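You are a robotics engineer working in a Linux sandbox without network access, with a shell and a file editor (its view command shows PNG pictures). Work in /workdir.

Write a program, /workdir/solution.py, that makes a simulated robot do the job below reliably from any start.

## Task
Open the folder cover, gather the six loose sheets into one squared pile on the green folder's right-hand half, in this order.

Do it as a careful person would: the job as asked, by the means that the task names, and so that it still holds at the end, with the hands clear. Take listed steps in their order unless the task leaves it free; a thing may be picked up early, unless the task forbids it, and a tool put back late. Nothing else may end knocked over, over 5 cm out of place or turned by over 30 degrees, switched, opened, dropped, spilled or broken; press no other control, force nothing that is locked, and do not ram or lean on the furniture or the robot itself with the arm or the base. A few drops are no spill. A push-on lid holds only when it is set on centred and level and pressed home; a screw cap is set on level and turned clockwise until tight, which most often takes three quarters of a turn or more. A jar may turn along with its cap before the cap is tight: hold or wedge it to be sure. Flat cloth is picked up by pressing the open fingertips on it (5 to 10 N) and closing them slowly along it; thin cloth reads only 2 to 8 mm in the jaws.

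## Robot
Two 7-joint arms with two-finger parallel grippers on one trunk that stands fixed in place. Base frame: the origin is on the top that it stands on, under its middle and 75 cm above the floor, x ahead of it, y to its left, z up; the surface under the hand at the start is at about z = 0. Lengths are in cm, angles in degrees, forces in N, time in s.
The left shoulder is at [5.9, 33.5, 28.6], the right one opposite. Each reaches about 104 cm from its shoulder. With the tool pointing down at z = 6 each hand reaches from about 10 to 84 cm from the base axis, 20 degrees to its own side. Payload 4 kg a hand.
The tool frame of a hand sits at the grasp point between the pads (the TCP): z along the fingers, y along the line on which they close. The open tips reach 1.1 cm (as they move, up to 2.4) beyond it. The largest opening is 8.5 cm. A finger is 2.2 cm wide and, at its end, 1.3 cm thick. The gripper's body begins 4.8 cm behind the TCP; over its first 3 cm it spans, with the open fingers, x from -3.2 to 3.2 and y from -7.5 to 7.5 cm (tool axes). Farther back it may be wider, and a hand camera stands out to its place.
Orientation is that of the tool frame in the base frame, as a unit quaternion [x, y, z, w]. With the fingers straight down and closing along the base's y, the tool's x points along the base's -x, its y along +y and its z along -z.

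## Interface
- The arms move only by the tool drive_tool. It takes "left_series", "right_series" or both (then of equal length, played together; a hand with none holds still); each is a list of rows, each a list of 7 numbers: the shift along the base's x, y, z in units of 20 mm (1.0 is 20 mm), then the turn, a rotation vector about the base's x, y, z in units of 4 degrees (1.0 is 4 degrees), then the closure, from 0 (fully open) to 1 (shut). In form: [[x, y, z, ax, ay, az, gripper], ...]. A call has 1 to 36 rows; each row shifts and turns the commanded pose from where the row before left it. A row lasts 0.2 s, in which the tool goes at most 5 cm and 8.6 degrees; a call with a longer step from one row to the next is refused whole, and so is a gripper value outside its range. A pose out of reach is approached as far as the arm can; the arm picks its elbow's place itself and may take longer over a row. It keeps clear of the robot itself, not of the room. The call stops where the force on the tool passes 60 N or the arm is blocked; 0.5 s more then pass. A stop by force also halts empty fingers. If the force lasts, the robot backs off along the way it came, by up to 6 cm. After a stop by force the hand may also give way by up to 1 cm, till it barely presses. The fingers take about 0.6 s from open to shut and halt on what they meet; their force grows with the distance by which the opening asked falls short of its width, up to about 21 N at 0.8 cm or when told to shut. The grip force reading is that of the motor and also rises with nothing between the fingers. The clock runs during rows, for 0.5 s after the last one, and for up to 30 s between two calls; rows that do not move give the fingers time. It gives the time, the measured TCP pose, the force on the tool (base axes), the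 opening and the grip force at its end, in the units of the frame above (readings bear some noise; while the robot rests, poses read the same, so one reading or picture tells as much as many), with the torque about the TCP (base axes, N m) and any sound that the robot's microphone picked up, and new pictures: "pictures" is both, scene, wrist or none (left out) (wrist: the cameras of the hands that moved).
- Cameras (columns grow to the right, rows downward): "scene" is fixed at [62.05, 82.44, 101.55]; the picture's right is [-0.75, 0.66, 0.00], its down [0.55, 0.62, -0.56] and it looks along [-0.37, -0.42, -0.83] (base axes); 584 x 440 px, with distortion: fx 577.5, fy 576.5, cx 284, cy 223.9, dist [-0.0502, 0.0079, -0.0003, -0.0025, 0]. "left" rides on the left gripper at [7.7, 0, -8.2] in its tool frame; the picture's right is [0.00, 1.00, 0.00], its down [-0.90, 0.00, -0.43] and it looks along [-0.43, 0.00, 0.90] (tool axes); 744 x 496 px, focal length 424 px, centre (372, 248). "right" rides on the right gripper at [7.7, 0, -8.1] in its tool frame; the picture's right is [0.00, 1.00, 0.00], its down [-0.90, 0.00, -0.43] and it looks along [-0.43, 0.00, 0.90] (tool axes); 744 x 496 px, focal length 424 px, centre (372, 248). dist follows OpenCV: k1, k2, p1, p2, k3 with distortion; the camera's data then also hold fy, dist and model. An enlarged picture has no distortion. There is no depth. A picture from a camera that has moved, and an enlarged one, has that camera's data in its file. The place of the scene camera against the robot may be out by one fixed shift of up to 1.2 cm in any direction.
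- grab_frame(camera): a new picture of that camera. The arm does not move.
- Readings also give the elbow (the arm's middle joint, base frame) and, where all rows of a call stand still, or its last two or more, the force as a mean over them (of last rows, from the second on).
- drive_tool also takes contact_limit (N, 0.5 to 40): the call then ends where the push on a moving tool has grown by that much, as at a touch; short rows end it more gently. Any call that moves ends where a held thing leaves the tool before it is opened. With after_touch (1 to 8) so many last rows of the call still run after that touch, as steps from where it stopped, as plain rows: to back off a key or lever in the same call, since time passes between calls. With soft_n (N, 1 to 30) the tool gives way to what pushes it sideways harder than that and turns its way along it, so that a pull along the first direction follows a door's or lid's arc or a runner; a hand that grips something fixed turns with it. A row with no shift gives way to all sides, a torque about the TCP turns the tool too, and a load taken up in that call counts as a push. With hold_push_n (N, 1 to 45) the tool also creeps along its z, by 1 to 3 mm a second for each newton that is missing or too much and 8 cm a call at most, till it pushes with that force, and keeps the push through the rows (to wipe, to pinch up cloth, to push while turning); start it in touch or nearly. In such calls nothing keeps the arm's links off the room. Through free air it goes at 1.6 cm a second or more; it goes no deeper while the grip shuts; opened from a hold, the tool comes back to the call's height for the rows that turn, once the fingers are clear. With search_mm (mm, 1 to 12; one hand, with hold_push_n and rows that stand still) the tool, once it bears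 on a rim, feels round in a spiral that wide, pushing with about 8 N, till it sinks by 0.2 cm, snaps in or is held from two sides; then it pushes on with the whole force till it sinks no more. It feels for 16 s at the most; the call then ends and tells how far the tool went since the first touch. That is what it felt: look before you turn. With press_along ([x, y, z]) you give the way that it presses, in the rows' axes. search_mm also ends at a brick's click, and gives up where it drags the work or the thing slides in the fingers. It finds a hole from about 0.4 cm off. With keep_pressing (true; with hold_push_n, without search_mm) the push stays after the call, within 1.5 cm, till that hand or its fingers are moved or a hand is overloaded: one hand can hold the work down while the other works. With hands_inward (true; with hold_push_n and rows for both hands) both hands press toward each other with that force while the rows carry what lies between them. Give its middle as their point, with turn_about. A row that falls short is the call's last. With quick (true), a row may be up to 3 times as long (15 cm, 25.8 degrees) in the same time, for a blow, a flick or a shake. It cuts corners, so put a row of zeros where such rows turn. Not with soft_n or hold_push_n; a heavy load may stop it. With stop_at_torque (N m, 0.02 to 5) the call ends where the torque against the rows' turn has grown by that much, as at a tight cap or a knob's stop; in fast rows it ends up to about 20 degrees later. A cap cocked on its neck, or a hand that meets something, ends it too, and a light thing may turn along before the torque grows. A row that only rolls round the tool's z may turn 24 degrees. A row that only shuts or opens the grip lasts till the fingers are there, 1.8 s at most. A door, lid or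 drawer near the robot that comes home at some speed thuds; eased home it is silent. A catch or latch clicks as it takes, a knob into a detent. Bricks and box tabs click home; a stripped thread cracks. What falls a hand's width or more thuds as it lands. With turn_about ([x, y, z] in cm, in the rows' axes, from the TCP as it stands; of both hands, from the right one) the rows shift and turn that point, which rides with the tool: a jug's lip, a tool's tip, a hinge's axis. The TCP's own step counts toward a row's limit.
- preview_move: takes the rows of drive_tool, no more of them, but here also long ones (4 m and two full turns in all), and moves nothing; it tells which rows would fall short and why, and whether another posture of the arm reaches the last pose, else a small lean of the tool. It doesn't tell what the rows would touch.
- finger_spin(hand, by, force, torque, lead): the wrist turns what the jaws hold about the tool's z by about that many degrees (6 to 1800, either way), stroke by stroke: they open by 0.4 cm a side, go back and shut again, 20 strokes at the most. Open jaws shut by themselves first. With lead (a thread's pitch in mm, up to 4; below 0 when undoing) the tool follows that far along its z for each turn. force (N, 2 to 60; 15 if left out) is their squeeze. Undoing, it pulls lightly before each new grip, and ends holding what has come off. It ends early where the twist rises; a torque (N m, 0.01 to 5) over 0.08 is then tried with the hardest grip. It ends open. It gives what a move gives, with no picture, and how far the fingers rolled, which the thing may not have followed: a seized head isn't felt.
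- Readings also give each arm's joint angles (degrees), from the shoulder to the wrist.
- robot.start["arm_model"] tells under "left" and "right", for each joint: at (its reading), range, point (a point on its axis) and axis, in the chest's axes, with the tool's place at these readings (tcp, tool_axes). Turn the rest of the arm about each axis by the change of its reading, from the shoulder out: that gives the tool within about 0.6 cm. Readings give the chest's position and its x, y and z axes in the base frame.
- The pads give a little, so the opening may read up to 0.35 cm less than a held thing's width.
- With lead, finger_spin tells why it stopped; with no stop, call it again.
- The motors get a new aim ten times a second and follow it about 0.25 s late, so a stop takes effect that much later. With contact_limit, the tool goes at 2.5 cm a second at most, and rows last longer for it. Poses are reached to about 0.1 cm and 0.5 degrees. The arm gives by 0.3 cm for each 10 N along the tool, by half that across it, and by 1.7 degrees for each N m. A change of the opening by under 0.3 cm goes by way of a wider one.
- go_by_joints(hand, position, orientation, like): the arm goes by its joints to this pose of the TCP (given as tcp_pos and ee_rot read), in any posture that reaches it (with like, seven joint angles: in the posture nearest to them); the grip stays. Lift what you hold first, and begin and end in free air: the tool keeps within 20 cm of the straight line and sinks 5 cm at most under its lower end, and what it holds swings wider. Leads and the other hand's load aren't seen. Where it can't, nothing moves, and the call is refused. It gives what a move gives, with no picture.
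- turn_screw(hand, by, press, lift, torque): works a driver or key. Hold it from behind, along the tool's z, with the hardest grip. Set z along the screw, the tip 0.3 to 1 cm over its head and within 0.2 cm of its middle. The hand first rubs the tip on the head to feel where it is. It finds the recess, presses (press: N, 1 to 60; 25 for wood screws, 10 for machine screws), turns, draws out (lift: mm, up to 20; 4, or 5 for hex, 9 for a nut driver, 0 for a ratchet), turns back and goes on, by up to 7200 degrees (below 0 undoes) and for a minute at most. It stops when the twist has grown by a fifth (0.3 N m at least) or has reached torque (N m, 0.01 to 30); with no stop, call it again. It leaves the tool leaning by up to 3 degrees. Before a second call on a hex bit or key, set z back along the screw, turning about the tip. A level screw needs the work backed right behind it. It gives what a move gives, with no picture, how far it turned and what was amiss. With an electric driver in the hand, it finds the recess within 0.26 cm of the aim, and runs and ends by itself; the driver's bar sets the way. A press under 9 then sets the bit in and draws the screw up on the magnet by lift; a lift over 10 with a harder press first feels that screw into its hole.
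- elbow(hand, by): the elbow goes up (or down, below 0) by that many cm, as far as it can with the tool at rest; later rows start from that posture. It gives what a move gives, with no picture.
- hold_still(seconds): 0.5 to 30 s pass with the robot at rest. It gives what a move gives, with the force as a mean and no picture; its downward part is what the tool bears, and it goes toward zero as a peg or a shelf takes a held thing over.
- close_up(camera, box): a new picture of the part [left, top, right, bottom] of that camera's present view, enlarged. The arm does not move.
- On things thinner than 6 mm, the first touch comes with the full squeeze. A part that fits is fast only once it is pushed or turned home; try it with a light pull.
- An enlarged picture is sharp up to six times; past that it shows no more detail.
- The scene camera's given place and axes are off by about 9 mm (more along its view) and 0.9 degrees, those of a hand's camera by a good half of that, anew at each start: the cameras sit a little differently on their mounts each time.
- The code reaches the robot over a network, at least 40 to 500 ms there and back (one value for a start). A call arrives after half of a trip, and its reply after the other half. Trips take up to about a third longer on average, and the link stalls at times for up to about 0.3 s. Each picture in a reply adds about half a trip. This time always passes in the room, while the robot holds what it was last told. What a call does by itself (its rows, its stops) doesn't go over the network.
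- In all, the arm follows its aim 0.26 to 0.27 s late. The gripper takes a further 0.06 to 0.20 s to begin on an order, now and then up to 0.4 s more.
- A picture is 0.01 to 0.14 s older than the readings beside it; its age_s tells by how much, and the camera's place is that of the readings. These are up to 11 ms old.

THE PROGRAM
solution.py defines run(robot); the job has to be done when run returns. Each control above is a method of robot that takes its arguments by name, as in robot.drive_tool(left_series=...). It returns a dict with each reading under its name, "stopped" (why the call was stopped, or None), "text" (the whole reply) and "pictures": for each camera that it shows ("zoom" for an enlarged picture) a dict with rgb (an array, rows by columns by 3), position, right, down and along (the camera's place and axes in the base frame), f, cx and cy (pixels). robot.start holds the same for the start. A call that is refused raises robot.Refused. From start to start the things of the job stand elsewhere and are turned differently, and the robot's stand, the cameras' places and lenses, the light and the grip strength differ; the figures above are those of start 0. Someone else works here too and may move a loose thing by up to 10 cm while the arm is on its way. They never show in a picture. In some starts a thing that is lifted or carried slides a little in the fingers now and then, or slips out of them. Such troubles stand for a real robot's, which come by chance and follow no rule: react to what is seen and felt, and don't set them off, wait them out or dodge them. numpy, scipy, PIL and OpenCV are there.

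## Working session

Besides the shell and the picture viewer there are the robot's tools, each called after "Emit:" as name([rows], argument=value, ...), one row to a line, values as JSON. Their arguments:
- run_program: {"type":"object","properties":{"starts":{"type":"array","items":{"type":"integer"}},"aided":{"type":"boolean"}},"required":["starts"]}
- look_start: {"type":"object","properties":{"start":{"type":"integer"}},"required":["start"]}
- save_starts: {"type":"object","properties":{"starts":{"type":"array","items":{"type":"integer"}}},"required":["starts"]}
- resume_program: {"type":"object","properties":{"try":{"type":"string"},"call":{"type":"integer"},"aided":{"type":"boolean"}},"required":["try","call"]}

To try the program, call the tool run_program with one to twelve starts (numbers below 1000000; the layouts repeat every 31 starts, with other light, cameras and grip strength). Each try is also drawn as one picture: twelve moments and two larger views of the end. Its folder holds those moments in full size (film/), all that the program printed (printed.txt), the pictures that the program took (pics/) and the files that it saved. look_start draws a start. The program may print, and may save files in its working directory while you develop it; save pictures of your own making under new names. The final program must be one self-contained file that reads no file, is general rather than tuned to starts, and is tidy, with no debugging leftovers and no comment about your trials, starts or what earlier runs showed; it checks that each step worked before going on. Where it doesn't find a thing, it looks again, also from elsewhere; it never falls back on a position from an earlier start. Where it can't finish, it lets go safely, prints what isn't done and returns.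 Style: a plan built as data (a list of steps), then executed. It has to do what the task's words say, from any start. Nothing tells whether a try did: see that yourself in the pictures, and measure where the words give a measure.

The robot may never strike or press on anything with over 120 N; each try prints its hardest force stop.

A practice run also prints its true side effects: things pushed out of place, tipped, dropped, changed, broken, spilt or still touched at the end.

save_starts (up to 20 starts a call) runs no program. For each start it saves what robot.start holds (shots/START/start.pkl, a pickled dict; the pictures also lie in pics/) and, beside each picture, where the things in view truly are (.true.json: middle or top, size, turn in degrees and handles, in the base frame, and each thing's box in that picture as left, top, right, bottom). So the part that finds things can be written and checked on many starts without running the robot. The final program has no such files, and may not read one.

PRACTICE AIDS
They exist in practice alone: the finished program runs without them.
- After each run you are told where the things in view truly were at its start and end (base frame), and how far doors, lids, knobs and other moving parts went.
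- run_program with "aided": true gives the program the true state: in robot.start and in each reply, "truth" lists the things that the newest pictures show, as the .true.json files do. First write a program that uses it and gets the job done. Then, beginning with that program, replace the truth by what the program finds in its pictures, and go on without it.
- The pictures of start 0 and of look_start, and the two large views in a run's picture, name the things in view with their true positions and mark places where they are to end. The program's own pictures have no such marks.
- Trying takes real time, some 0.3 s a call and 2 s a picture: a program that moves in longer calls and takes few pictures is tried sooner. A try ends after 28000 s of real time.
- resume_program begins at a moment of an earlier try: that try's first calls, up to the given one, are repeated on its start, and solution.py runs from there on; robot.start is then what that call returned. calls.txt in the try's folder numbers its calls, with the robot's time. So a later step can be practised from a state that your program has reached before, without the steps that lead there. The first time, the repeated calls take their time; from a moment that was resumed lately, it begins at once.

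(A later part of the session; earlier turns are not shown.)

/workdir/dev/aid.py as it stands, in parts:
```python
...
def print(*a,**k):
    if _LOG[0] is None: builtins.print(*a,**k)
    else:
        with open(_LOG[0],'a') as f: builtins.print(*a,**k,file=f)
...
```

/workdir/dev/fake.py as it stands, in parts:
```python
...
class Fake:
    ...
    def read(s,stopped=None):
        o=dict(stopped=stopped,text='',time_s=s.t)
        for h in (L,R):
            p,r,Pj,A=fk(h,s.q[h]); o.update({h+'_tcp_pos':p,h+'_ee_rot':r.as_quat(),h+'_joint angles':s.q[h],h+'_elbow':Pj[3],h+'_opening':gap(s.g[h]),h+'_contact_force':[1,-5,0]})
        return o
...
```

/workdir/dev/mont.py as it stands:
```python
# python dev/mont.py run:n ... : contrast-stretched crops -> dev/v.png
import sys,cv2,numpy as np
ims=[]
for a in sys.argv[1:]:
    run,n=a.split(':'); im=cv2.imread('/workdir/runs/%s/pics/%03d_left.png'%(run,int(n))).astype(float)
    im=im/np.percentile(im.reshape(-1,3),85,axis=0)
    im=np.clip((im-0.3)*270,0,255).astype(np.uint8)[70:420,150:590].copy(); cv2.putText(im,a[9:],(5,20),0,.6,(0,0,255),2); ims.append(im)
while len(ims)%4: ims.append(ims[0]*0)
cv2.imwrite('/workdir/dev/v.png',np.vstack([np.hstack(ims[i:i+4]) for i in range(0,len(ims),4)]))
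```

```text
truly, at the end (base frame, cm): folder cover middle [36.3, 51.4, 0.3], turned to 179.0 degrees (shut 0.0, open 180.0); sheet of paper middle [36.6, 27.7, 0.1]; sheet of paper middle [36.6, 27.7, 0.2]; sheet of paper middle [36.6, 27.7, 0.2]; sheet of paper middle [36.6, 27.7, 0.2]; sheet of paper middle [36.6, 27.7, 0.3]; sheet of paper middle [36.6, 27.6, 0.3]; green folder middle [36.5, 27.5, 0.3], turned -89.0 degrees; right monitor power key middle [24.9, -16.7, 11.6], slid to -0.0 (shut 0.0, open 0.2); right monitor brighter key middle [27.5, -16.8, 11.7], slid to -0.0 (shut 0.0, open 0.2); right monitor dimmer key middle [29.7, -16.9, 11.8], slid to -0.0 (shut 0.0, open 0.2); right mouse cord middle [42.0, -21.4, 1.3]; right monitor screen middle [47.0, -19.8, 25.2], turned to 1.6 degrees (shut 0.0, open 12.0); right monitor middle [48.2, -21.9, 17.3], turned 177.0 degrees; paper clip middle [50.3, -16.2, 1.2], turned 177.0 degrees; mouse cord plug middle [47.8, -23.9, 1.5], turned -4.0 degrees
truly, parts that move: folder cover turns from 0 (shut) to 180 (open) degrees: -0.3 at the start, -0.3 to -0.3 on the way, -0.3 at the end; right monitor screen turns from 0 (shut) to 12 (open) degrees: 1.6 at the start, 1.6 to 1.6 on the way, 1.6 at the end; right monitor dimmer key slides from 0 (shut) to 2 (open) mm: -0 at the start, -0 to -0 on the way, -0 at the end; right monitor brighter key slides from 0 (shut) to 2 (open) mm: -0 at the start, -0 to -0 on the way, -0 at the end; left monitor screen turns from 0 (shut) to 12 (open) degrees: 0 at the start, 0 to 0 on the way, 0 at the end; right monitor power key slides from 0 (shut) to 2 (open) mm: -0 at the start, -0 to -0 on the way, -0 at the end; right mouse right button slides from 0 (shut) to 1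 (open) mm: -0 at the start, -0 to -0 on the way, -0 at the end; right mouse wheel turns from 0 (shut) to 360 (open) degrees: 0 at the start, 0 to 0 on the way, 0 at the end
Step: draw the farthest sheets in
Step: push the sheets out of the way
Step: clear a place for the folder
Step: turn the folder between the hands
Step: open the cover
Step: push the ends of the sheets together
Step: turn the sheets straight
Step: square the pile
Step: set the open folder beside the pile
Step: bring the pile over the folder's corner
Step: slip the folder under the pile
Step: slide the pile to the middle of the folder's right-hand half
Done: the cover is open and the squared pile lies on the folder's right-hand half.

start 413: the program ran to its end; ended at 656 s after 242 calls; force stops 0; side effects: none; picture: runs/049_start413/film.png
truly, at the start (base frame, cm): folder cover middle [29.1, 40.8, 0.4], turned to -0.3 degrees (shut 0.0, open 180.0); sheet of paper middle [42.8, 11.5, 0.0]; sheet of paper middle [46.6, -3.3, 0.0]; sheet of paper middle [47.9, -24.7, 0.0]; sheet of paper middle [48.2, -14.6, 0.1]; sheet of paper middle [38.0, 3.5, 0.1]; sheet of paper middle [37.9, -17.2, 0.1]; green folder middle [28.5, 40.8, 0.3], turned 178.0 degrees; left monitor screen middle [63.5, 45.4, 25.3], turned to 0.0 degrees (shut 0.0, open 12.0); left monitor power key middle [62.6, 22.7, 12.5], slid to -0.0 (shut 0.0, open 0.2); left monitor brighter key middle [62.4, 25.3, 12.5], slid to -0.0 (shut 0.0, open 0.2); left monitor dimmer key middle [62.3, 27.5, 12.5], slid to -0.0 (shut 0.0, open 0.2)
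truly, at the end (base frame, cm): folder cover middle [36.2, 45.3, 0.3], turned to 179.0 degrees (shut 0.0, open 180.0); sheet of paper middle [36.6, 21.7, 0.1]; sheet of paper middle [36.7, 21.7, 0.2]; sheet of paper middle [36.7, 21.7, 0.2]; sheet of paper middle [36.6, 21.7, 0.2]; sheet of paper middle [36.6, 21.7, 0.3]; green folder middle [36.4, 21.4, 0.3], turned -90.0 degrees; left monitor power key middle [62.6, 22.7, 12.5], slid to -0.0 (shut 0.0, open 0.2); left monitor brighter key middle [62.4, 25.3, 12.5], slid to -0.0 (shut 0.0, open 0.2); left monitor dimmer key middle [62.3, 27.5, 12.5], slid to -0.0 (shut 0.0, open 0.2); left monitor screen middle [63.5, 45.4, 25.3], turned to 0.0 degrees (shut 0.0, open 12.0); right monitor dimmer key middle [24.7, -41.9, 11.8], slid to -0.0 (shut 0.0, open 0.2)
truly, parts that move: folder cover turns from 0 (shut) to 180 (open) degrees: -0.3 at the start, -0.3 to -0.3 on the way, -0.3 at the end; left monitor screen turns from 0 (shut) to 12 (open) degrees: 0 at the start, 0 to 0 on the way, 0 at the end; left monitor power key slides from 0 (shut) to 2 (open) mm: -0 at the start, -0 to -0 on the way, -0 at the end; left monitor brighter key slides from 0 (shut) to 2 (open) mm: -0 at the start, -0 to -0 on the way, -0 at the end; left monitor dimmer key slides from 0 (shut) to 2 (open) mm: -0 at the start, -0 to -0 on the way, -0 at the end; right monitor dimmer key slides from 0 (shut) to 2 (open) mm: -0 at the start, -0 to -0 on the way, -0 at the end; right mouse right button slides from 0 (shut) to 1 (open) mm: -0 at the start, -0 to -0 on the way, -0 at the end; right mouse left button slides from 0 (shut) to 1 (open) mm: -0 at the start, -0 to -0 on the way, -0 at the end
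Step: draw the farthest sheets in
Step: push the sheets out of the way
Step: slide the folder clear of the sheets
Step: clear a place for the folder
Step: turn the folder between the hands
Step: open the cover
Step: push the ends of the sheets together
Step: turn the sheets straight
Step: square the pile
Step: set the open folder beside the pile
Step: bring the pile over the folder's corner
Step: slip the folder under the pile
Step: slide the pile to the middle of the folder's right-hand half
Done: the cover is open and the squared pile lies on the folder's right-hand half.

start 430: the program ran to its end; ended at 620 s after 227 calls; force stops 0; side effects: none; picture: runs/049_start430/film.png
truly, at the start (base frame, cm): folder cover middle [32.6, 42.4, 0.4], turned to -0.3 degrees (shut 0.0, open 180.0); sheet of paper middle [42.8, 11.5, 0.0]; sheet of paper middle [46.6, -3.3, 0.0]; sheet of paper middle [47.9, -24.7, 0.0]; sheet of paper middle [48.2, -14.6, 0.1]; sheet of paper middle [38.0, 3.5, 0.1]; sheet of paper middle [37.9, -17.2, 0.1]; green folder middle [32.6, 41.8, 0.3], turned -82.0 degrees; left monitor screen middle [63.5, 45.4, 25.3], turned to 0.0 degrees (shut 0.0, open 12.0); left monitor tilt joint middle [66.5, 45.6, 26.2], turned to 1.7 degrees (shut -5.0, open 22.0); left monitor height slide middle [69.2, 46.1, 26.3], slid to 4.82 (shut 0.0, open 10.0); left monitor power key middle [62.6, 22.7, 12.5], slid to -0.0 (shut 0.0, open 0.2)
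truly, at the end (base frame, cm): folder cover middle [36.8, 46.6, 0.3], turned to 179.0 degrees (shut 0.0, open 180.0); sheet of paper middle [37.6, 22.7, 0.1]; sheet of paper middle [37.5, 22.6, 0.2]; sheet of paper middle [37.5, 22.6, 0.3]; sheet of paper middle [37.5, 22.6, 0.3]; green folder middle [37.5, 22.7, 0.3], turned -88.0 degrees; left monitor power key middle [62.6, 22.7, 12.5], slid to -0.0 (shut 0.0, open 0.2); left monitor brighter key middle [62.4, 25.3, 12.5], slid to -0.0 (shut 0.0, open 0.2); left monitor dimmer key middle [62.3, 27.5, 12.5], slid to -0.0 (shut 0.0, open 0.2); left monitor screen middle [63.5, 45.4, 25.3], turned to 0.0 degrees (shut 0.0, open 12.0); left monitor tilt joint middle [66.5, 45.6, 26.2], turned to 1.7 degrees (shut -5.0, open 22.0); left monitor height slide middle [69.2, 46.1, 26.3], slid to 4.82 (shut 0.0, open 10.0)
truly, parts that move: folder cover turns from 0 (shut) to 180 (open) degrees: -0.3 at the start, -0.3 to -0.3 on the way, -0.3 at the end; left monitor screen turns from 0 (shut) to 12 (open) degrees: 0 at the start, 0 to 0 on the way, 0 at the end; left monitor tilt joint turns from -5 (shut) to 22 (open) degrees: 1.7 at the start, 1.7 to 1.7 on the way, 1.7 at the end; left monitor height slide slides from 0 (shut) to 100 (open) mm: 48.2 at the start, 48.2 to 48.2 on the way, 48.2 at the end; left monitor power key slides from 0 (shut) to 2 (open) mm: -0 at the start, -0 to -0 on the way, -0 at the end; left monitor dimmer key slides from 0 (shut) to 2 (open) mm: -0 at the start, -0 to -0 on the way, -0 at the end; left monitor brighter key slides from 0 (shut) to 2 (open) mm: -0 at the start, -0 to -0 on the way, -0 at the end; right mouse right button slides from 0 (shut) to 1 (open) mm: -0 at the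 start, -0 to -0 on the way, -0 at the end
Step: draw the farthest sheets in
Step: push the sheets out of the way
Step: slide the folder clear of the sheets
Step: clear a place for the folder
Step: turn the folder between the hands
Step: open the cover
Step: push the ends of the sheets together
Step: turn the sheets straight
Step: square the pile
Step: bring the pile over the folder's corner
Step: slip the folder under the pile
Step: slide the pile to the middle of the folder's right-hand half
Done: the cover is open and the squared pile lies on the folder's right-hand half.

start 406: the program ran to its end; ended at 597 s after 219 calls; force stops 0; side effects: none; picture: runs/049_start406/film.png
truly, at the start (base frame, cm): folder cover middle [29.8, 63.0, 0.4], turned to -0.3 degrees (shut 0.0, open 180.0); sheet of paper middle [47.8, 36.5, 0.0]; sheet of paper middle [51.6, 21.7, 0.0]; sheet of paper middle [52.9, 0.3, 0.0]; sheet of paper middle [53.2, 10.4, 0.1]; sheet of paper middle [43.0, 28.5, 0.1]; sheet of paper middle [42.9, 7.8, 0.1]; green folder middle [29.3, 63.3, 0.3], turned 155.0 degrees; right monitor screen middle [47.0, -19.8, 25.2], turned to 1.6 degrees (shut 0.0, open 12.0); right monitor dimmer key middle [29.7, -16.9, 11.8], slid to -0.0 (shut 0.0, open 0.2); right monitor brighter key middle [27.5, -16.8, 11.7], slid to -0.0 (shut 0.0, open 0.2); right monitor middle [48.2, -21.9, 17.3], turned 177.0 degrees
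truly, at the end (base frame, cm): folder cover middle [37.5, 52.9, 0.3], turned to 179.0 degrees (shut 0.0, open 180.0); sheet of paper middle [37.4, 29.4, 0.1]; sheet of paper middle [37.4, 29.3, 0.2]; sheet of paper middle [37.4, 29.2, 0.2]; sheet of paper middle [37.3, 29.4, 0.3]; sheet of paper middle [37.3, 29.4, 0.3]; green folder middle [37.2, 29.0, 0.3], turned -91.0 degrees; right monitor power key middle [24.9, -16.7, 11.6], slid to -0.0 (shut 0.0, open 0.2); right monitor brighter key middle [27.5, -16.8, 11.7], slid to -0.0 (shut 0.0, open 0.2); right monitor dimmer key middle [29.7, -16.9, 11.8], slid to -0.0 (shut 0.0, open 0.2); right mouse cord middle [42.0, -21.4, 1.3]; right monitor screen middle [47.0, -19.8, 25.2], turned to 1.6 degrees (shut 0.0, open 12.0); right monitor middle [48.2, -21.9, 17.3], turned 177.0 degrees; paper clip middle [50.3, -16.2, 1.2], turned 177.0 degrees; mouse cord plug middle [47.8, -23.8, 1.5], turned -4.0 degrees
truly, parts that move: folder cover turns from 0 (shut) to 180 (open) degrees: -0.3 at the start, -0.3 to -0.3 on the way, -0.3 at the end; right monitor screen turns from 0 (shut) to 12 (open) degrees: 1.6 at the start, 1.6 to 1.6 on the way, 1.6 at the end; right monitor dimmer key slides from 0 (shut) to 2 (open) mm: -0 at the start, -0 to -0 on the way, -0 at the end; right monitor brighter key slides from 0 (shut) to 2 (open) mm: -0 at the start, -0 to -0 on the way, -0 at the end; left monitor screen turns from 0 (shut) to 12 (open) degrees: 0 at the start, 0 to 0 on the way, 0 at the end; left monitor tilt joint turns from -5 (shut) to 22 (open) degrees: 1.7 at the start, 1.7 to 1.7 on the way, 1.7 at the end; left monitor height slide slides from 0 (shut) to 100 (open) mm: 48.2 at the start, 48.2 to 48.2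 on the way, 48.2 at the end; right monitor power key slides from 0 (shut) to 2 (open) mm: -0 at the start, -0 to -0 on the way, -0 at the end
Step: draw the farthest sheets in
Step: push the sheets out of the way
Step: clear a place for the folder
Step: turn the folder between the hands
Step: open the cover
Step: push the ends of the sheets together
Step: turn the sheets straight
Step: square the pile
Step: bring the pile over the folder's corner
Step: slip the folder under the pile
Step: slide the pile to the middle of the folder's right-hand half
Done: the cover is open and the squared pile lies on the folder's right-hand half.

start 412: the program ran to its end; ended at 816 s after 260 calls; force stops 0; side effects: none; picture: runs/049_start412/film.png
truly, at the start (base frame, cm): folder cover middle [31.5, 40.2, 0.4], turned to -0.3 degrees (shut 0.0, open 180.0); sheet of paper middle [42.8, 11.5, 0.0]; sheet of paper middle [46.6, -3.3, 0.0]; sheet of paper middle [47.9, -24.7, 0.0]; sheet of paper middle [48.2, -14.6, 0.1]; sheet of paper middle [38.0, 3.5, 0.1]; sheet of paper middle [37.9, -17.2, 0.1]; green folder middle [31.5, 40.8, 0.3], turned 90.0 degrees; left monitor screen middle [63.5, 45.4, 25.3], turned to 0.0 degrees (shut 0.0, open 12.0); left monitor tilt joint middle [66.5, 45.6, 26.2], turned to 1.7 degrees (shut -5.0, open 22.0); left monitor power key middle [62.6, 22.7, 12.5], slid to -0.0 (shut 0.0, open 0.2); left monitor brighter key middle [62.4, 25.3, 12.5], slid to -0.0 (shut 0.0, open 0.2); left monitor height slide middle [69.2, 46.1, 26.3], slid to 4.82 (shut 0.0, open 10.0); left monitor dimmer key middle [62.3, 27.5, 12.5], slid to -0.0 (shut 0.0, open 0.2)
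truly, at the end (base frame, cm): folder cover middle [36.1, 46.9, 0.3], turned to 179.0 degrees (shut 0.0, open 180.0); sheet of paper middle [36.5, 23.0, 0.1]; sheet of paper middle [36.5, 22.8, 0.2]; sheet of paper middle [36.4, 22.8, 0.2]; sheet of paper middle [36.5, 22.8, 0.3]; sheet of paper middle [36.5, 22.8, 0.3]; green folder middle [36.4, 22.9, 0.3], turned -89.0 degrees; left monitor power key middle [62.6, 22.7, 12.5], slid to -0.0 (shut 0.0, open 0.2); left monitor brighter key middle [62.4, 25.3, 12.5], slid to -0.0 (shut 0.0, open 0.2); left monitor dimmer key middle [62.3, 27.5, 12.5], slid to -0.0 (shut 0.0, open 0.2); left monitor screen middle [63.5, 45.4, 25.3], turned to 0.0 degrees (shut 0.0, open 12.0); left monitor tilt joint middle [66.5, 45.6, 26.2], turned to 1.7 degrees (shut -5.0, open 22.0); left monitor height slide middle [69.2, 46.1, 26.3], slid to 4.82 (shut 0.0, open 10.0)
truly, parts that move: folder cover turns from 0 (shut) to 180 (open) degrees: -0.3 at the start, -0.3 to -0.3 on the way, -0.3 at the end; left monitor screen turns from 0 (shut) to 12 (open) degrees: 0 at the start, 0 to 0 on the way, 0 at the end; left monitor tilt joint turns from -5 (shut) to 22 (open) degrees: 1.7 at the start, 1.7 to 1.7 on the way, 1.7 at the end; left monitor power key slides from 0 (shut) to 2 (open) mm: -0 at the start, -0 to -0 on the way, -0 at the end; left monitor brighter key slides from 0 (shut) to 2 (open) mm: -0 at the start, -0 to -0 on the way, -0 at the end; left monitor height slide slides from 0 (shut) to 100 (open) mm: 48.2 at the start, 48.2 to 48.2 on the way, 48.2 at the end; left monitor dimmer key slides from 0 (shut) to 2 (open) mm: -0 at the start, -0 to -0 on the way, -0 at the end; right monitor screen turns from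 0 (shut) to 12 (open) degrees: 1.6 at the start, 1.6 to 1.6 on the way, 1.6 at the end
Step: draw the farthest sheets in
Step: push the sheets out of the way
Step: clear a place for the folder
Step: turn the folder between the hands
Step: turn the folder between the hands
Step: open the cover
Step: push the ends of the sheets together
Step: turn the sheets straight
Step: square the pile
Step: square the pile
Step: bring the pile over the folder's corner
Step: slip the folder under the pile
Step: slide the pile to the middle of the folder's right-hand half
Done: the cover is open and the squared pile lies on the folder's right-hand half.

start 416: the program ran to its end; ended at 727 s after 259 calls; force stops 0; side effects: none; picture: runs/049_start416/film.png
truly, at the start (base frame, cm): folder cover middle [31.8, 39.6, 0.4], turned to -0.3 degrees (shut 0.0, open 180.0); sheet of paper middle [42.8, 11.5, 0.0]; sheet of paper middle [46.6, -3.3, 0.0]; sheet of paper middle [47.9, -24.7, 0.0]; sheet of paper middle [48.2, -14.6, 0.1]; sheet of paper middle [38.0, 3.5, 0.1]; sheet of paper middle [37.9, -17.2, 0.1]; green folder middle [32.2, 40.1, 0.3], turned 45.0 degrees; left monitor screen middle [63.5, 45.4, 25.3], turned to 0.0 degrees (shut 0.0, open 12.0); left monitor dimmer key middle [62.3, 27.5, 12.5], slid to -0.0 (shut 0.0, open 0.2); left monitor middle [67.3, 46.0, 17.3], turned -87.0 degrees; left monitor brighter key middle [62.4, 25.3, 12.5], slid to -0.0 (shut 0.0, open 0.2); left monitor power key middle [62.6, 22.7, 12.5], slid to -0.0 (shut 0.0, open 0.2)
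truly, at the end (base frame, cm): folder cover middle [36.5, 45.6, 0.3], turned to 179.0 degrees (shut 0.0, open 180.0); sheet of paper middle [36.8, 21.6, 0.2]; sheet of paper middle [36.8, 21.5, 0.2]; sheet of paper middle [36.8, 21.6, 0.3]; sheet of paper middle [36.8, 21.6, 0.3]; green folder middle [36.8, 21.6, 0.3], turned -89.0 degrees; left monitor power key middle [62.6, 22.7, 12.5], slid to -0.0 (shut 0.0, open 0.2); left monitor brighter key middle [62.4, 25.3, 12.5], slid to -0.0 (shut 0.0, open 0.2); left monitor dimmer key middle [62.3, 27.5, 12.5], slid to -0.0 (shut 0.0, open 0.2); left monitor screen middle [63.5, 45.4, 25.3], turned to 0.0 degrees (shut 0.0, open 12.0)
truly, parts that move: folder cover turns from 0 (shut) to 180 (open) degrees: -0.3 at the start, -0.3 to -0.3 on the way, -0.3 at the end; left monitor screen turns from 0 (shut) to 12 (open) degrees: 0 at the start, 0 to 0 on the way, 0 at the end; left monitor dimmer key slides from 0 (shut) to 2 (open) mm: -0 at the start, -0 to -0 on the way, -0 at the end; left monitor brighter key slides from 0 (shut) to 2 (open) mm: -0 at the start, -0 to -0 on the way, -0 at the end; left monitor power key slides from 0 (shut) to 2 (open) mm: -0 at the start, -0 to -0 on the way, -0 at the end; right mouse right button slides from 0 (shut) to 1 (open) mm: -0 at the start, -0 to -0 on the way, -0 at the end; right monitor screen turns from 0 (shut) to 12 (open) degrees: 1.6 at the start, 1.6 to 1.6 on the way, 1.6 at the end; keypad enter key slides from 0 (shut) to 3 (open) mm: -0 at the start, -0 to -0 on the way, -0 at the end
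Step: draw the farthest sheets in
Step: push the sheets out of the way
Step: slide the folder clear of the sheets
Step: clear a place for the folder
Step: turn the folder between the hands
Step: open the cover
Step: push the ends of the sheets together
Step: keep the folder clear of the sheets
Step: turn the sheets straight
Step: square the pile
Step: set the open folder beside the pile
Step: bring the pile over the folder's corner
Step: slip the folder under the pile
Step: slide the pile to the middle of the folder's right-hand half
Done: the cover is open and the squared pile lies on the folder's right-hand half.

start 423: the program ran to its end; ended at 567 s after 220 calls; force stops 0; side effects: none; picture: runs/049_start423/film.png
truly, at the start (base frame, cm): folder cover middle [21.3, 71.5, 0.4], turned to -0.3 degrees (shut 0.0, open 180.0); sheet of paper middle [47.8, 36.5, 0.0]; sheet of paper middle [51.6, 21.7, 0.0]; sheet of paper middle [52.9, 0.3, 0.0]; sheet of paper middle [53.2, 10.4, 0.1]; sheet of paper middle [43.0, 28.5, 0.1]; sheet of paper middle [42.9, 7.8, 0.1]; green folder middle [21.2, 70.9, 0.3], turned -101.0 degrees; right monitor screen middle [47.0, -19.8, 25.2], turned to 1.6 degrees (shut 0.0, open 12.0); right monitor dimmer key middle [29.7, -16.9, 11.8], slid to -0.0 (shut 0.0, open 0.2); right monitor brighter key middle [27.5, -16.8, 11.7], slid to -0.0 (shut 0.0, open 0.2)
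truly, at the end (base frame, cm): folder cover middle [37.0, 52.4, 0.3], turned to 179.0 degrees (shut 0.0, open 180.0); sheet of paper middle [37.6, 28.4, 0.1]; sheet of paper middle [37.6, 28.3, 0.2]; sheet of paper middle [37.6, 28.3, 0.3]; sheet of paper middle [37.6, 28.3, 0.3]; green folder middle [37.3, 28.5, 0.3], turned -89.0 degrees; right monitor power key middle [24.9, -16.7, 11.6], slid to -0.0 (shut 0.0, open 0.2); right monitor brighter key middle [27.5, -16.8, 11.7], slid to -0.0 (shut 0.0, open 0.2); right monitor dimmer key middle [29.7, -16.9, 11.8], slid to -0.0 (shut 0.0, open 0.2); right mouse cord middle [42.0, -21.4, 1.3]; right monitor screen middle [47.0, -19.8, 25.2], turned to 1.6 degrees (shut 0.0, open 12.0); right monitor middle [48.2, -21.9, 17.3], turned 177.0 degrees; paper clip middle [50.3, -16.2, 1.2], turned 177.0 degrees; mouse cord plug middle [47.8, -23.9, 1.5], turned -4.0 degrees
truly, parts that move: folder cover turns from 0 (shut) to 180 (open) degrees: -0.3 at the start, -0.3 to -0.3 on the way, -0.3 at the end; right monitor screen turns from 0 (shut) to 12 (open) degrees: 1.6 at the start, 1.6 to 1.6 on the way, 1.6 at the end; right monitor dimmer key slides from 0 (shut) to 2 (open) mm: -0 at the start, -0 to -0 on the way, -0 at the end; right monitor brighter key slides from 0 (shut) to 2 (open) mm: -0 at the start, -0 to -0 on the way, -0 at the end; left monitor power key slides from 0 (shut) to 2 (open) mm: -0 at the start, -0 to -0 on the way, -0 at the end; left monitor brighter key slides from 0 (shut) to 2 (open) mm: -0 at the start, -0 to -0 on the way, -0 at the end; left monitor screen turns from 0 (shut) to 12 (open) degrees: 0 at the start, 0 to 0 on the way, 0 at the end; left monitor tilt joint turns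 from -5 (shut) to 22 (open) degrees: 1.7 at the start, 1.7 to 1.7 on the way, 1.7 at the end
Step: draw the farthest sheets in
Step: push the sheets out of the way
Step: clear a place for the folder
Step: turn the folder between the hands
Step: open the cover
Step: push the ends of the sheets together
Step: turn the sheets straight
Step: square the pile
Step: bring the pile over the folder's corner
Step: slip the folder under the pile
Step: slide the pile to the middle of the folder's right-hand half
Done: the cover is open and the squared pile lies on the folder's right-hand half.

start 429: the program ran to its end; ended at 675 s after 231 calls; force stops 0; side effects: none; picture: runs/049_start429/film.png
truly, at the start (base frame, cm): folder cover middle [31.7, 37.0, 0.4], turned to -0.3 degrees (shut 0.0, open 180.0); sheet of paper middle [47.8, 11.5, 0.0]; sheet of paper middle [51.6, -3.3, 0.0]; sheet of paper middle [52.9, -24.7, 0.0]; sheet of paper middle [53.2, -14.6, 0.1]; sheet of paper middle [43.0, 3.5, 0.1]; sheet of paper middle [42.9, -17.2, 0.1]; green folder middle [31.8, 36.4, 0.3], turned -74.0 degrees; left monitor power key middle [67.6, 22.7, 12.5], slid to -0.0 (shut 0.0, open 0.2); left monitor brighter key middle [67.4, 25.3, 12.5], slid to -0.0 (shut 0.0, open 0.2); left monitor dimmer key middle [67.3, 27.5, 12.5], slid to -0.0 (shut 0.0, open 0.2)
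truly, at the end (base frame, cm): folder cover middle [36.4, 46.7, 0.3], turned to 179.0 degrees (shut 0.0, open 180.0); sheet of paper middle [36.5, 22.8, 0.1]; sheet of paper middle [36.4, 22.8, 0.2]; sheet of paper middle [36.4, 22.8, 0.2]; sheet of paper middle [36.4, 22.8, 0.3]; sheet of paper middle [36.4, 22.8, 0.3]; green folder middle [36.3, 22.8, 0.3], turned -90.0 degrees; left monitor screen middle [68.5, 45.4, 25.3], turned to 0.0 degrees (shut 0.0, open 12.0); left monitor tilt joint middle [71.5, 45.6, 26.2], turned to 1.7 degrees (shut -5.0, open 22.0)
truly, parts that move: folder cover turns from 0 (shut) to 180 (open) degrees: -0.3 at the start, -0.3 to -0.3 on the way, -0.3 at the end; left monitor power key slides from 0 (shut) to 2 (open) mm: -0 at the start, -0 to -0 on the way, -0 at the end; left monitor brighter key slides from 0 (shut) to 2 (open) mm: -0 at the start, -0 to -0 on the way, -0 at the end; left monitor dimmer key slides from 0 (shut) to 2 (open) mm: -0 at the start, -0 to -0 on the way, -0 at the end; left monitor screen turns from 0 (shut) to 12 (open) degrees: 0 at the start, 0 to 0 on the way, 0 at the end; left monitor tilt joint turns from -5 (shut) to 22 (open) degrees: 1.7 at the start, 1.7 to 1.7 on the way, 1.7 at the end; left monitor height slide slides from 0 (shut) to 100 (open) mm: 48.2 at the start, 48.2 to 48.2 on the way, 48.2 at the end; right mouse right button slides from 0 (shut) to 1 (open) mm: -0 at the start, -0 to -0 on the way, -0 at the end
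Step: draw the farthest sheets in
Step: push the sheets out of the way
Step: slide the folder clear of the sheets
Step: clear a place for the folder
Step: turn the folder between the hands
Step: open the cover
Step: push the ends of the sheets together
Step: turn the sheets straight
Step: square the pile
Step: bring the pile over the folder's corner
Step: slip the folder under the pile
Step: slide the pile to the middle of the folder's right-hand half
Done: the cover is open and the squared pile lies on the folder's right-hand half.

start 433: the program ran to its end; ended at 779 s after 251 calls; force stops 0; side effects: none; picture: runs/049_start433/film.png
truly, at the start (base frame, cm): folder cover middle [28.1, 65.5, 0.4], turned to -0.3 degrees (shut 0.0, open 180.0); sheet of paper middle [47.8, 36.5, 0.0]; sheet of paper middle [51.6, 21.7, 0.0]; sheet of paper middle [52.9, 0.3, 0.0]; sheet of paper middle [53.2, 10.4, 0.1]; sheet of paper middle [43.0, 28.5, 0.1]; sheet of paper middle [42.9, 7.8, 0.1]; green folder middle [27.8, 65.0, 0.3], turned -121.0 degrees; right monitor screen middle [47.0, -19.8, 25.2], turned to 1.6 degrees (shut 0.0, open 12.0); right monitor brighter key middle [27.5, -16.8, 11.7], slid to -0.0 (shut 0.0, open 0.2); right monitor middle [48.2, -21.9, 17.3], turned 177.0 degrees; paper clip middle [50.3, -16.2, 1.2], turned 177.0 degrees; right mouse cord middle [42.0, -21.4, 1.3]
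truly, at the end (base frame, cm): folder cover middle [37.4, 51.7, 0.3], turned to 179.0 degrees (shut 0.0, open 180.0); sheet of paper middle [37.4, 28.3, 0.1]; sheet of paper middle [37.4, 28.3, 0.3]; green folder middle [37.3, 27.8, 0.3], turned -90.0 degrees; right monitor power key middle [24.9, -16.7, 11.6], slid to -0.0 (shut 0.0, open 0.2); right monitor brighter key middle [27.5, -16.8, 11.7], slid to -0.0 (shut 0.0, open 0.2); right monitor dimmer key middle [29.7, -16.9, 11.8], slid to -0.0 (shut 0.0, open 0.2); right mouse cord middle [42.0, -21.4, 1.3]; right monitor screen middle [47.0, -19.8, 25.2], turned to 1.6 degrees (shut 0.0, open 12.0); right monitor middle [48.2, -21.9, 17.3], turned 177.0 degrees; paper clip middle [50.3, -16.2, 1.2], turned 177.0 degrees; mouse cord plug middle [47.8, -23.9, 1.5], turned -4.0 degrees
truly, parts that move: folder cover turns from 0 (shut) to 180 (open) degrees: -0.3 at the start, -0.3 to -0.3 on the way, -0.3 at the end; right monitor screen turns from 0 (shut) to 12 (open) degrees: 1.6 at the start, 1.6 to 1.6 on the way, 1.6 at the end; right monitor brighter key slides from 0 (shut) to 2 (open) mm: -0 at the start, -0 to -0 on the way, -0 at the end; left monitor screen turns from 0 (shut) to 12 (open) degrees: 0 at the start, 0 to 0 on the way, 0 at the end; left monitor tilt joint turns from -5 (shut) to 22 (open) degrees: 1.7 at the start, 1.7 to 1.7 on the way, 1.7 at the end; left monitor height slide slides from 0 (shut) to 100 (open) mm: 48.2 at the start, 48.2 to 48.2 on the way, 48.2 at the end; right monitor power key slides from 0 (shut) to 2 (open) mm: -0 at the start, -0 to -0 on the way, -0 at the end; right monitor dimmer key slides from 0 (shut) to 2 (open) mm: -0 at the start, -0 to -0 on the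 way, -0 at the end
Step: draw the farthest sheets in
Step: push the sheets out of the way
Step: clear a place for the folder
Step: turn the folder between the hands
Step: open the cover
Step: push the ends of the sheets together
Step: turn the sheets straight
Step: square the pile
Step: square the pile
Step: bring the pile over the folder's corner
Step: slip the folder under the pile
Step: slide the pile to the middle of the folder's right-hand half
Done: the cover is open and the squared pile lies on the folder's right-hand half.
```

```bash
cd /workdir && diff solution.py dev/old/sol_v3.py && echo same && python dev/mont.py $(for r in 431 425 432 404 413 430 406 412 416 423 429 433; do n=$(ls runs/049_start$r/pics/*left.png | tail -1 | sed 's/.*\///; s/_left.png//'); echo 049_start$r:$((10#$n)); done); wc -l solution.py; ls runs | tail -14
```

```text
same
903 solution.py
047_start373
048_start373
049_start404
049_start406
049_start412
049_start413
049_start416
049_start423
049_start425
049_start429
049_start430
049_start431
049_start432
049_start433
```

View /workdir/dev/v.png

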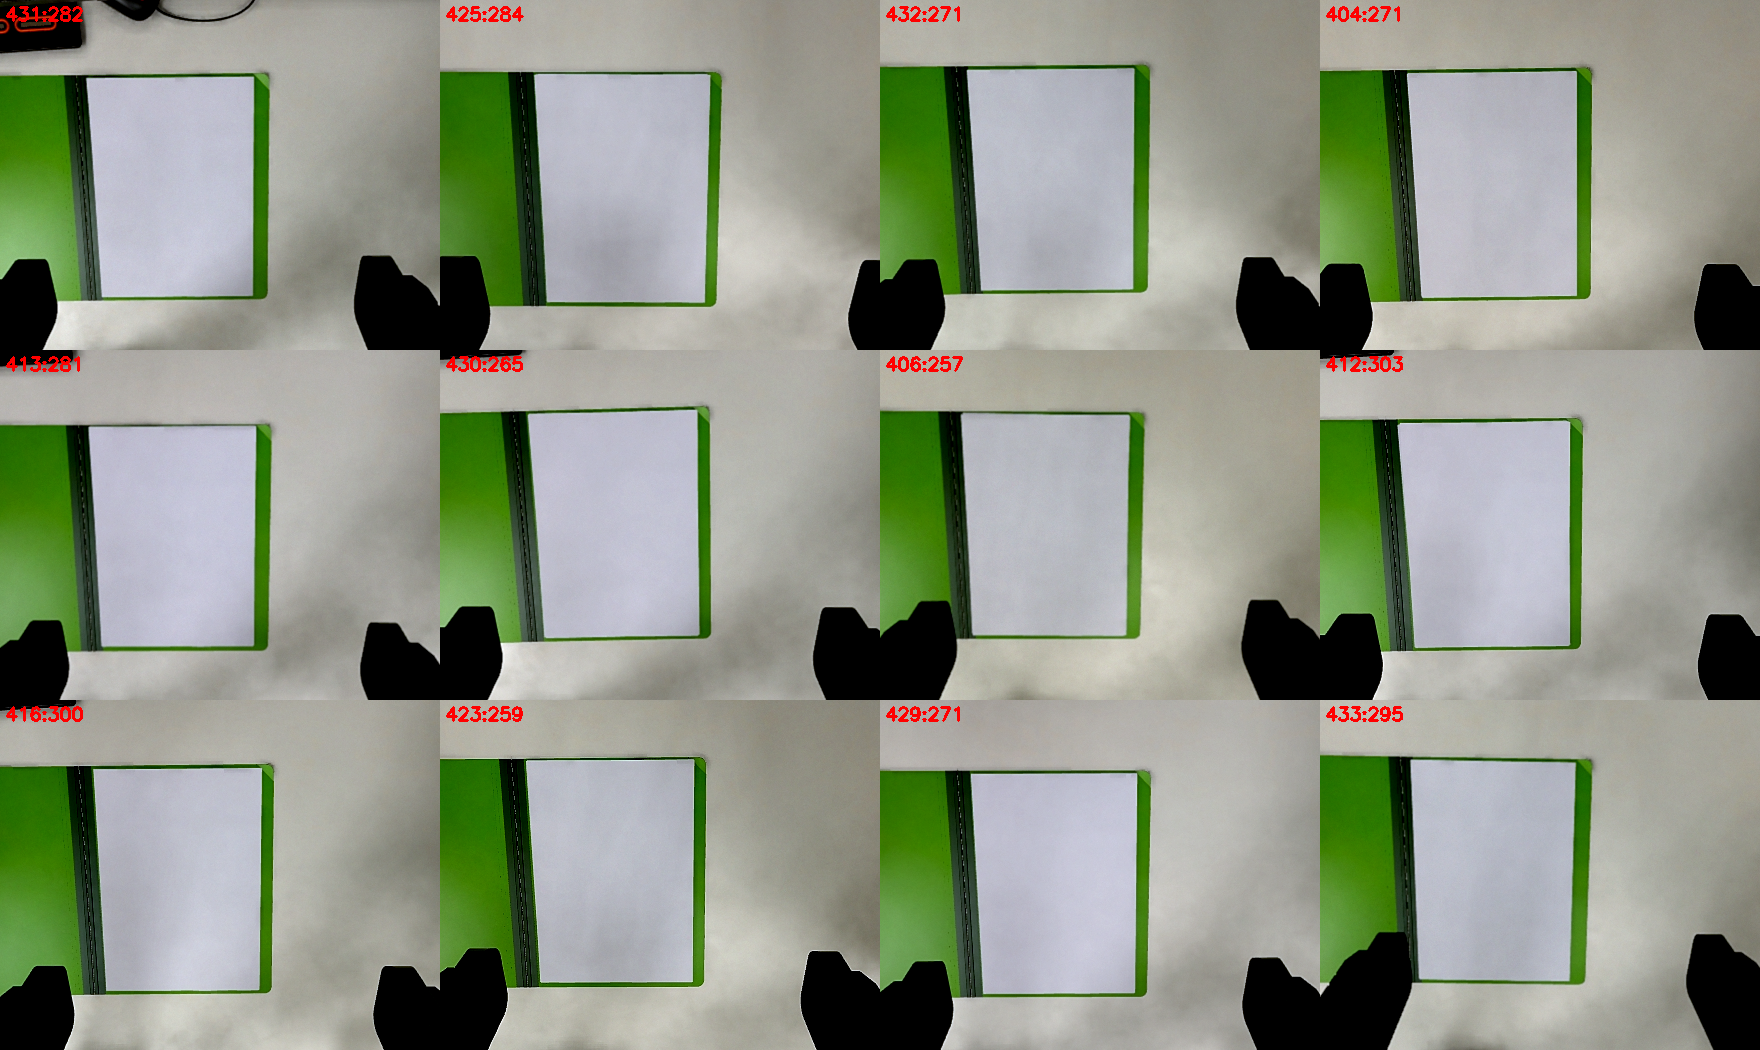

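```bash
cd /workdir && python -c "import ast;ast.parse(open('solution.py').read());print('parses')"; grep -n -i -E "truth|open\(|imwrite|imread|pickle|np\.load|np\.save|debug|todo|start [0-9]|trial|^import|^from" solution.py; sed -n 1,30p solution.py; tail -75 solution.py; for r in runs/049_start*; do echo "$r: $(tail -1 $r/printed.txt)"; done
```

```text
parses
8:import re
9:from collections import namedtuple
10:from contextlib import suppress
11:from itertools import dropwhile, zip_longest
13:import cv2
14:import numpy as np
15:from scipy.optimize import least_squares
16:from scipy.spatial.transform import Rotation as Rot
649:    def cover_is_open(self):
"""Opens the folder and brings the loose sheets onto its right-hand half as one squared pile.

Paper creases in the jaws, so all is done by sliding. The sheets are pushed aside to make room, the
cover is opened with two hands, the sheets are squared between the hands, the folder is slipped under
the pile, and the pile is slid home. After each step the left hand's camera looks down on the desk.
Lengths are in cm, angles in degrees, forces in N.
"""
import re
from collections import namedtuple
from contextlib import suppress
from itertools import dropwhile, zip_longest

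import cv2
import numpy as np
from scipy.optimize import least_squares
from scipy.spatial.transform import Rotation as Rot

L, R = 'left', 'right'
SIDES = ((L, 1), (R, -1))
SHOULDER = {L: np.array([6.0, 33.0, 28.6]), R: np.array([6.0, -33.0, 28.6])}
UPPER_ARM, FOREARM, HAND = 42.1, 31.4, 31.0
FINGER = 1.1                        # half of a finger's width
HOVER = 9.0
SHEET = np.array([14.85, 10.5])     # half sizes of an A4 sheet
FOLDER = np.array([15.4, 12.25])    # half sizes of the shut folder: along the spine, across it
SPREAD = np.array([15.4, 24.2])     # and of the open one


class Trouble(Exception):
    """A move or a look did not go as planned."""
        self.land({R: (pile.at(*grab), pile.yaw - 90, 0)}, surface=0.55)
        if y < -2:      # the lowest sheet may be hooked on the edge that was slipped under it: a step back frees it
            self.arms.slide(4, {R: [dict(rows=2), dict(at=pile.at(*grab - 1.3), rows=4), {}]})
        way = [folder.at(*grab + HOME + [along, 0]) for along in (x, -np.clip(x, -0.25, 0.25))]     # the pile lags a little
        self.arms.slide(4, {R: [dict(rows=2), dict(at=way[0], yaw=folder.yaw - 90, rows=int(abs(y) / 0.6) + 4),
                                dict(at=way[1], rows=int(abs(x) / 0.6) + 3), {}]})

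    # ---- going back

    def is_apart(self):
        return not self.eyes.open or self.clearance(self.eyes.folder) > 0.5

    def part(self):
        """Takes the sheets back to their place on the desk and the open folder to its own."""
        middle = self.eyes.paper.mean(axis=0)
        self.take_cover()
        self.land({R: (self.paper_near(middle), -90, 0)}, surface=0.55)
        self.arms.slide(5, {R: [dict(by=self.pile_spot - middle)], L: [self.cover_at(self.folder_spot, 24)]})


# ---------------------------------------------------------------- the plan

Step = namedtuple('Step', 'name action done tries needs', defaults=[None])

PLAN = [
    Step('draw the farthest sheets in', Job.fetch, Job.within_reach, 3),
    Step('push the sheets out of the way', Job.heap, Job.is_heaped, 3),
    Step('slide the folder clear of the sheets', Job.push_folder_aside, Job.folder_is_aside, 3),
    Step('clear a place for the folder', Job.narrow, Job.is_narrow, 3, Job.folder_is_aside),
    Step('turn the folder between the hands', Job.place_folder, Job.folder_is_placed, 7, Job.is_narrow),
    Step('open the cover', Job.open_cover, Job.cover_is_open, 3, Job.folder_is_placed),
    Step('draw the sheets away from the robot', Job.draw_out, Job.near_end_is_free, 3),
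    Step('draw the sheets away from the things behind them', Job.draw_in, Job.ends_are_free, 3, Job.near_end_is_free),
    Step('push the ends of the sheets together', Job.shorten, Job.is_short, 3, Job.ends_are_free),
    Step('keep the folder clear of the sheets', Job.push_folder_aside, Job.folder_is_aside, 3),
    Step('turn the sheets straight', Job.straighten, Job.is_straight, 3, Job.folder_is_aside),
    Step('keep the sheets away from the robot', Job.draw_out, Job.near_end_is_free, 3),
    Step('square the pile', Job.square, Job.is_square, 3, Job.can_square),
    Step('set the open folder beside the pile', Job.place_folder, Job.folder_is_placed, 3),
    Step("bring the pile over the folder's corner", Job.enter, Job.corner_is_under, 3, Job.can_enter),
    Step('slip the folder under the pile', Job.slip_under, Job.folder_is_under, 2, Job.is_pile),
    Step("slide the pile to the middle of the folder's right-hand half", Job.slide_home, Job.is_home, 5, Job.is_pile),
]
RETREAT = [Step('take the sheets off the folder to begin anew', Job.part, Job.is_apart, 3)]


def perform(job, step):
    """Repeats the step's action until a look shows that it has worked."""
    for _ in range(step.tries):
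        if step.done(job) or (step.needs and not step.needs(job)):
            break
        print('Step:', step.name)
        try:
            step.action(job)
        except (Trouble, job.arms.robot.Refused) as trouble:
            print('Trouble:', trouble)
        job.look()
    return step.done(job)


def run(robot):
    job, left = Job(robot), PLAN
    try:
        job.look()
        for steps in (PLAN, RETREAT + PLAN, RETREAT + PLAN):
            left = list(dropwhile(lambda step: perform(job, step), steps))
            if not left:
                print("Done: the cover is open and the squared pile lies on the folder's right-hand half.")
                return
            print('Did not work:', left[0].name)
    except (Trouble, robot.Refused) as trouble:
        print('Trouble:', trouble)
        with suppress(Trouble, robot.Refused):
            job.arms.rise()
    print('Not done:', '; '.join(step.name for step in left))
runs/049_start404: Done: the cover is open and the squared pile lies on the folder's right-hand half.
runs/049_start406: Done: the cover is open and the squared pile lies on the folder's right-hand half.
runs/049_start412: Done: the cover is open and the squared pile lies on the folder's right-hand half.
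runs/049_start413: Done: the cover is open and the squared pile lies on the folder's right-hand half.
runs/049_start416: Done: the cover is open and the squared pile lies on the folder's right-hand half.
runs/049_start423: Done: the cover is open and the squared pile lies on the folder's right-hand half.
runs/049_start425: Done: the cover is open and the squared pile lies on the folder's right-hand half.
runs/049_start429: Done: the cover is open and the squared pile lies on the folder's right-hand half.
runs/049_start430: Done: the cover is open and the squared pile lies on the folder's right-hand half.
runs/049_start431: Done: the cover is open and the squared pile lies on the folder's right-hand half.
runs/049_start432: Done: the cover is open and the squared pile lies on the folder's right-hand half.
runs/049_start433: Done: the cover is open and the squared pile lies on the folder's right-hand half.
```

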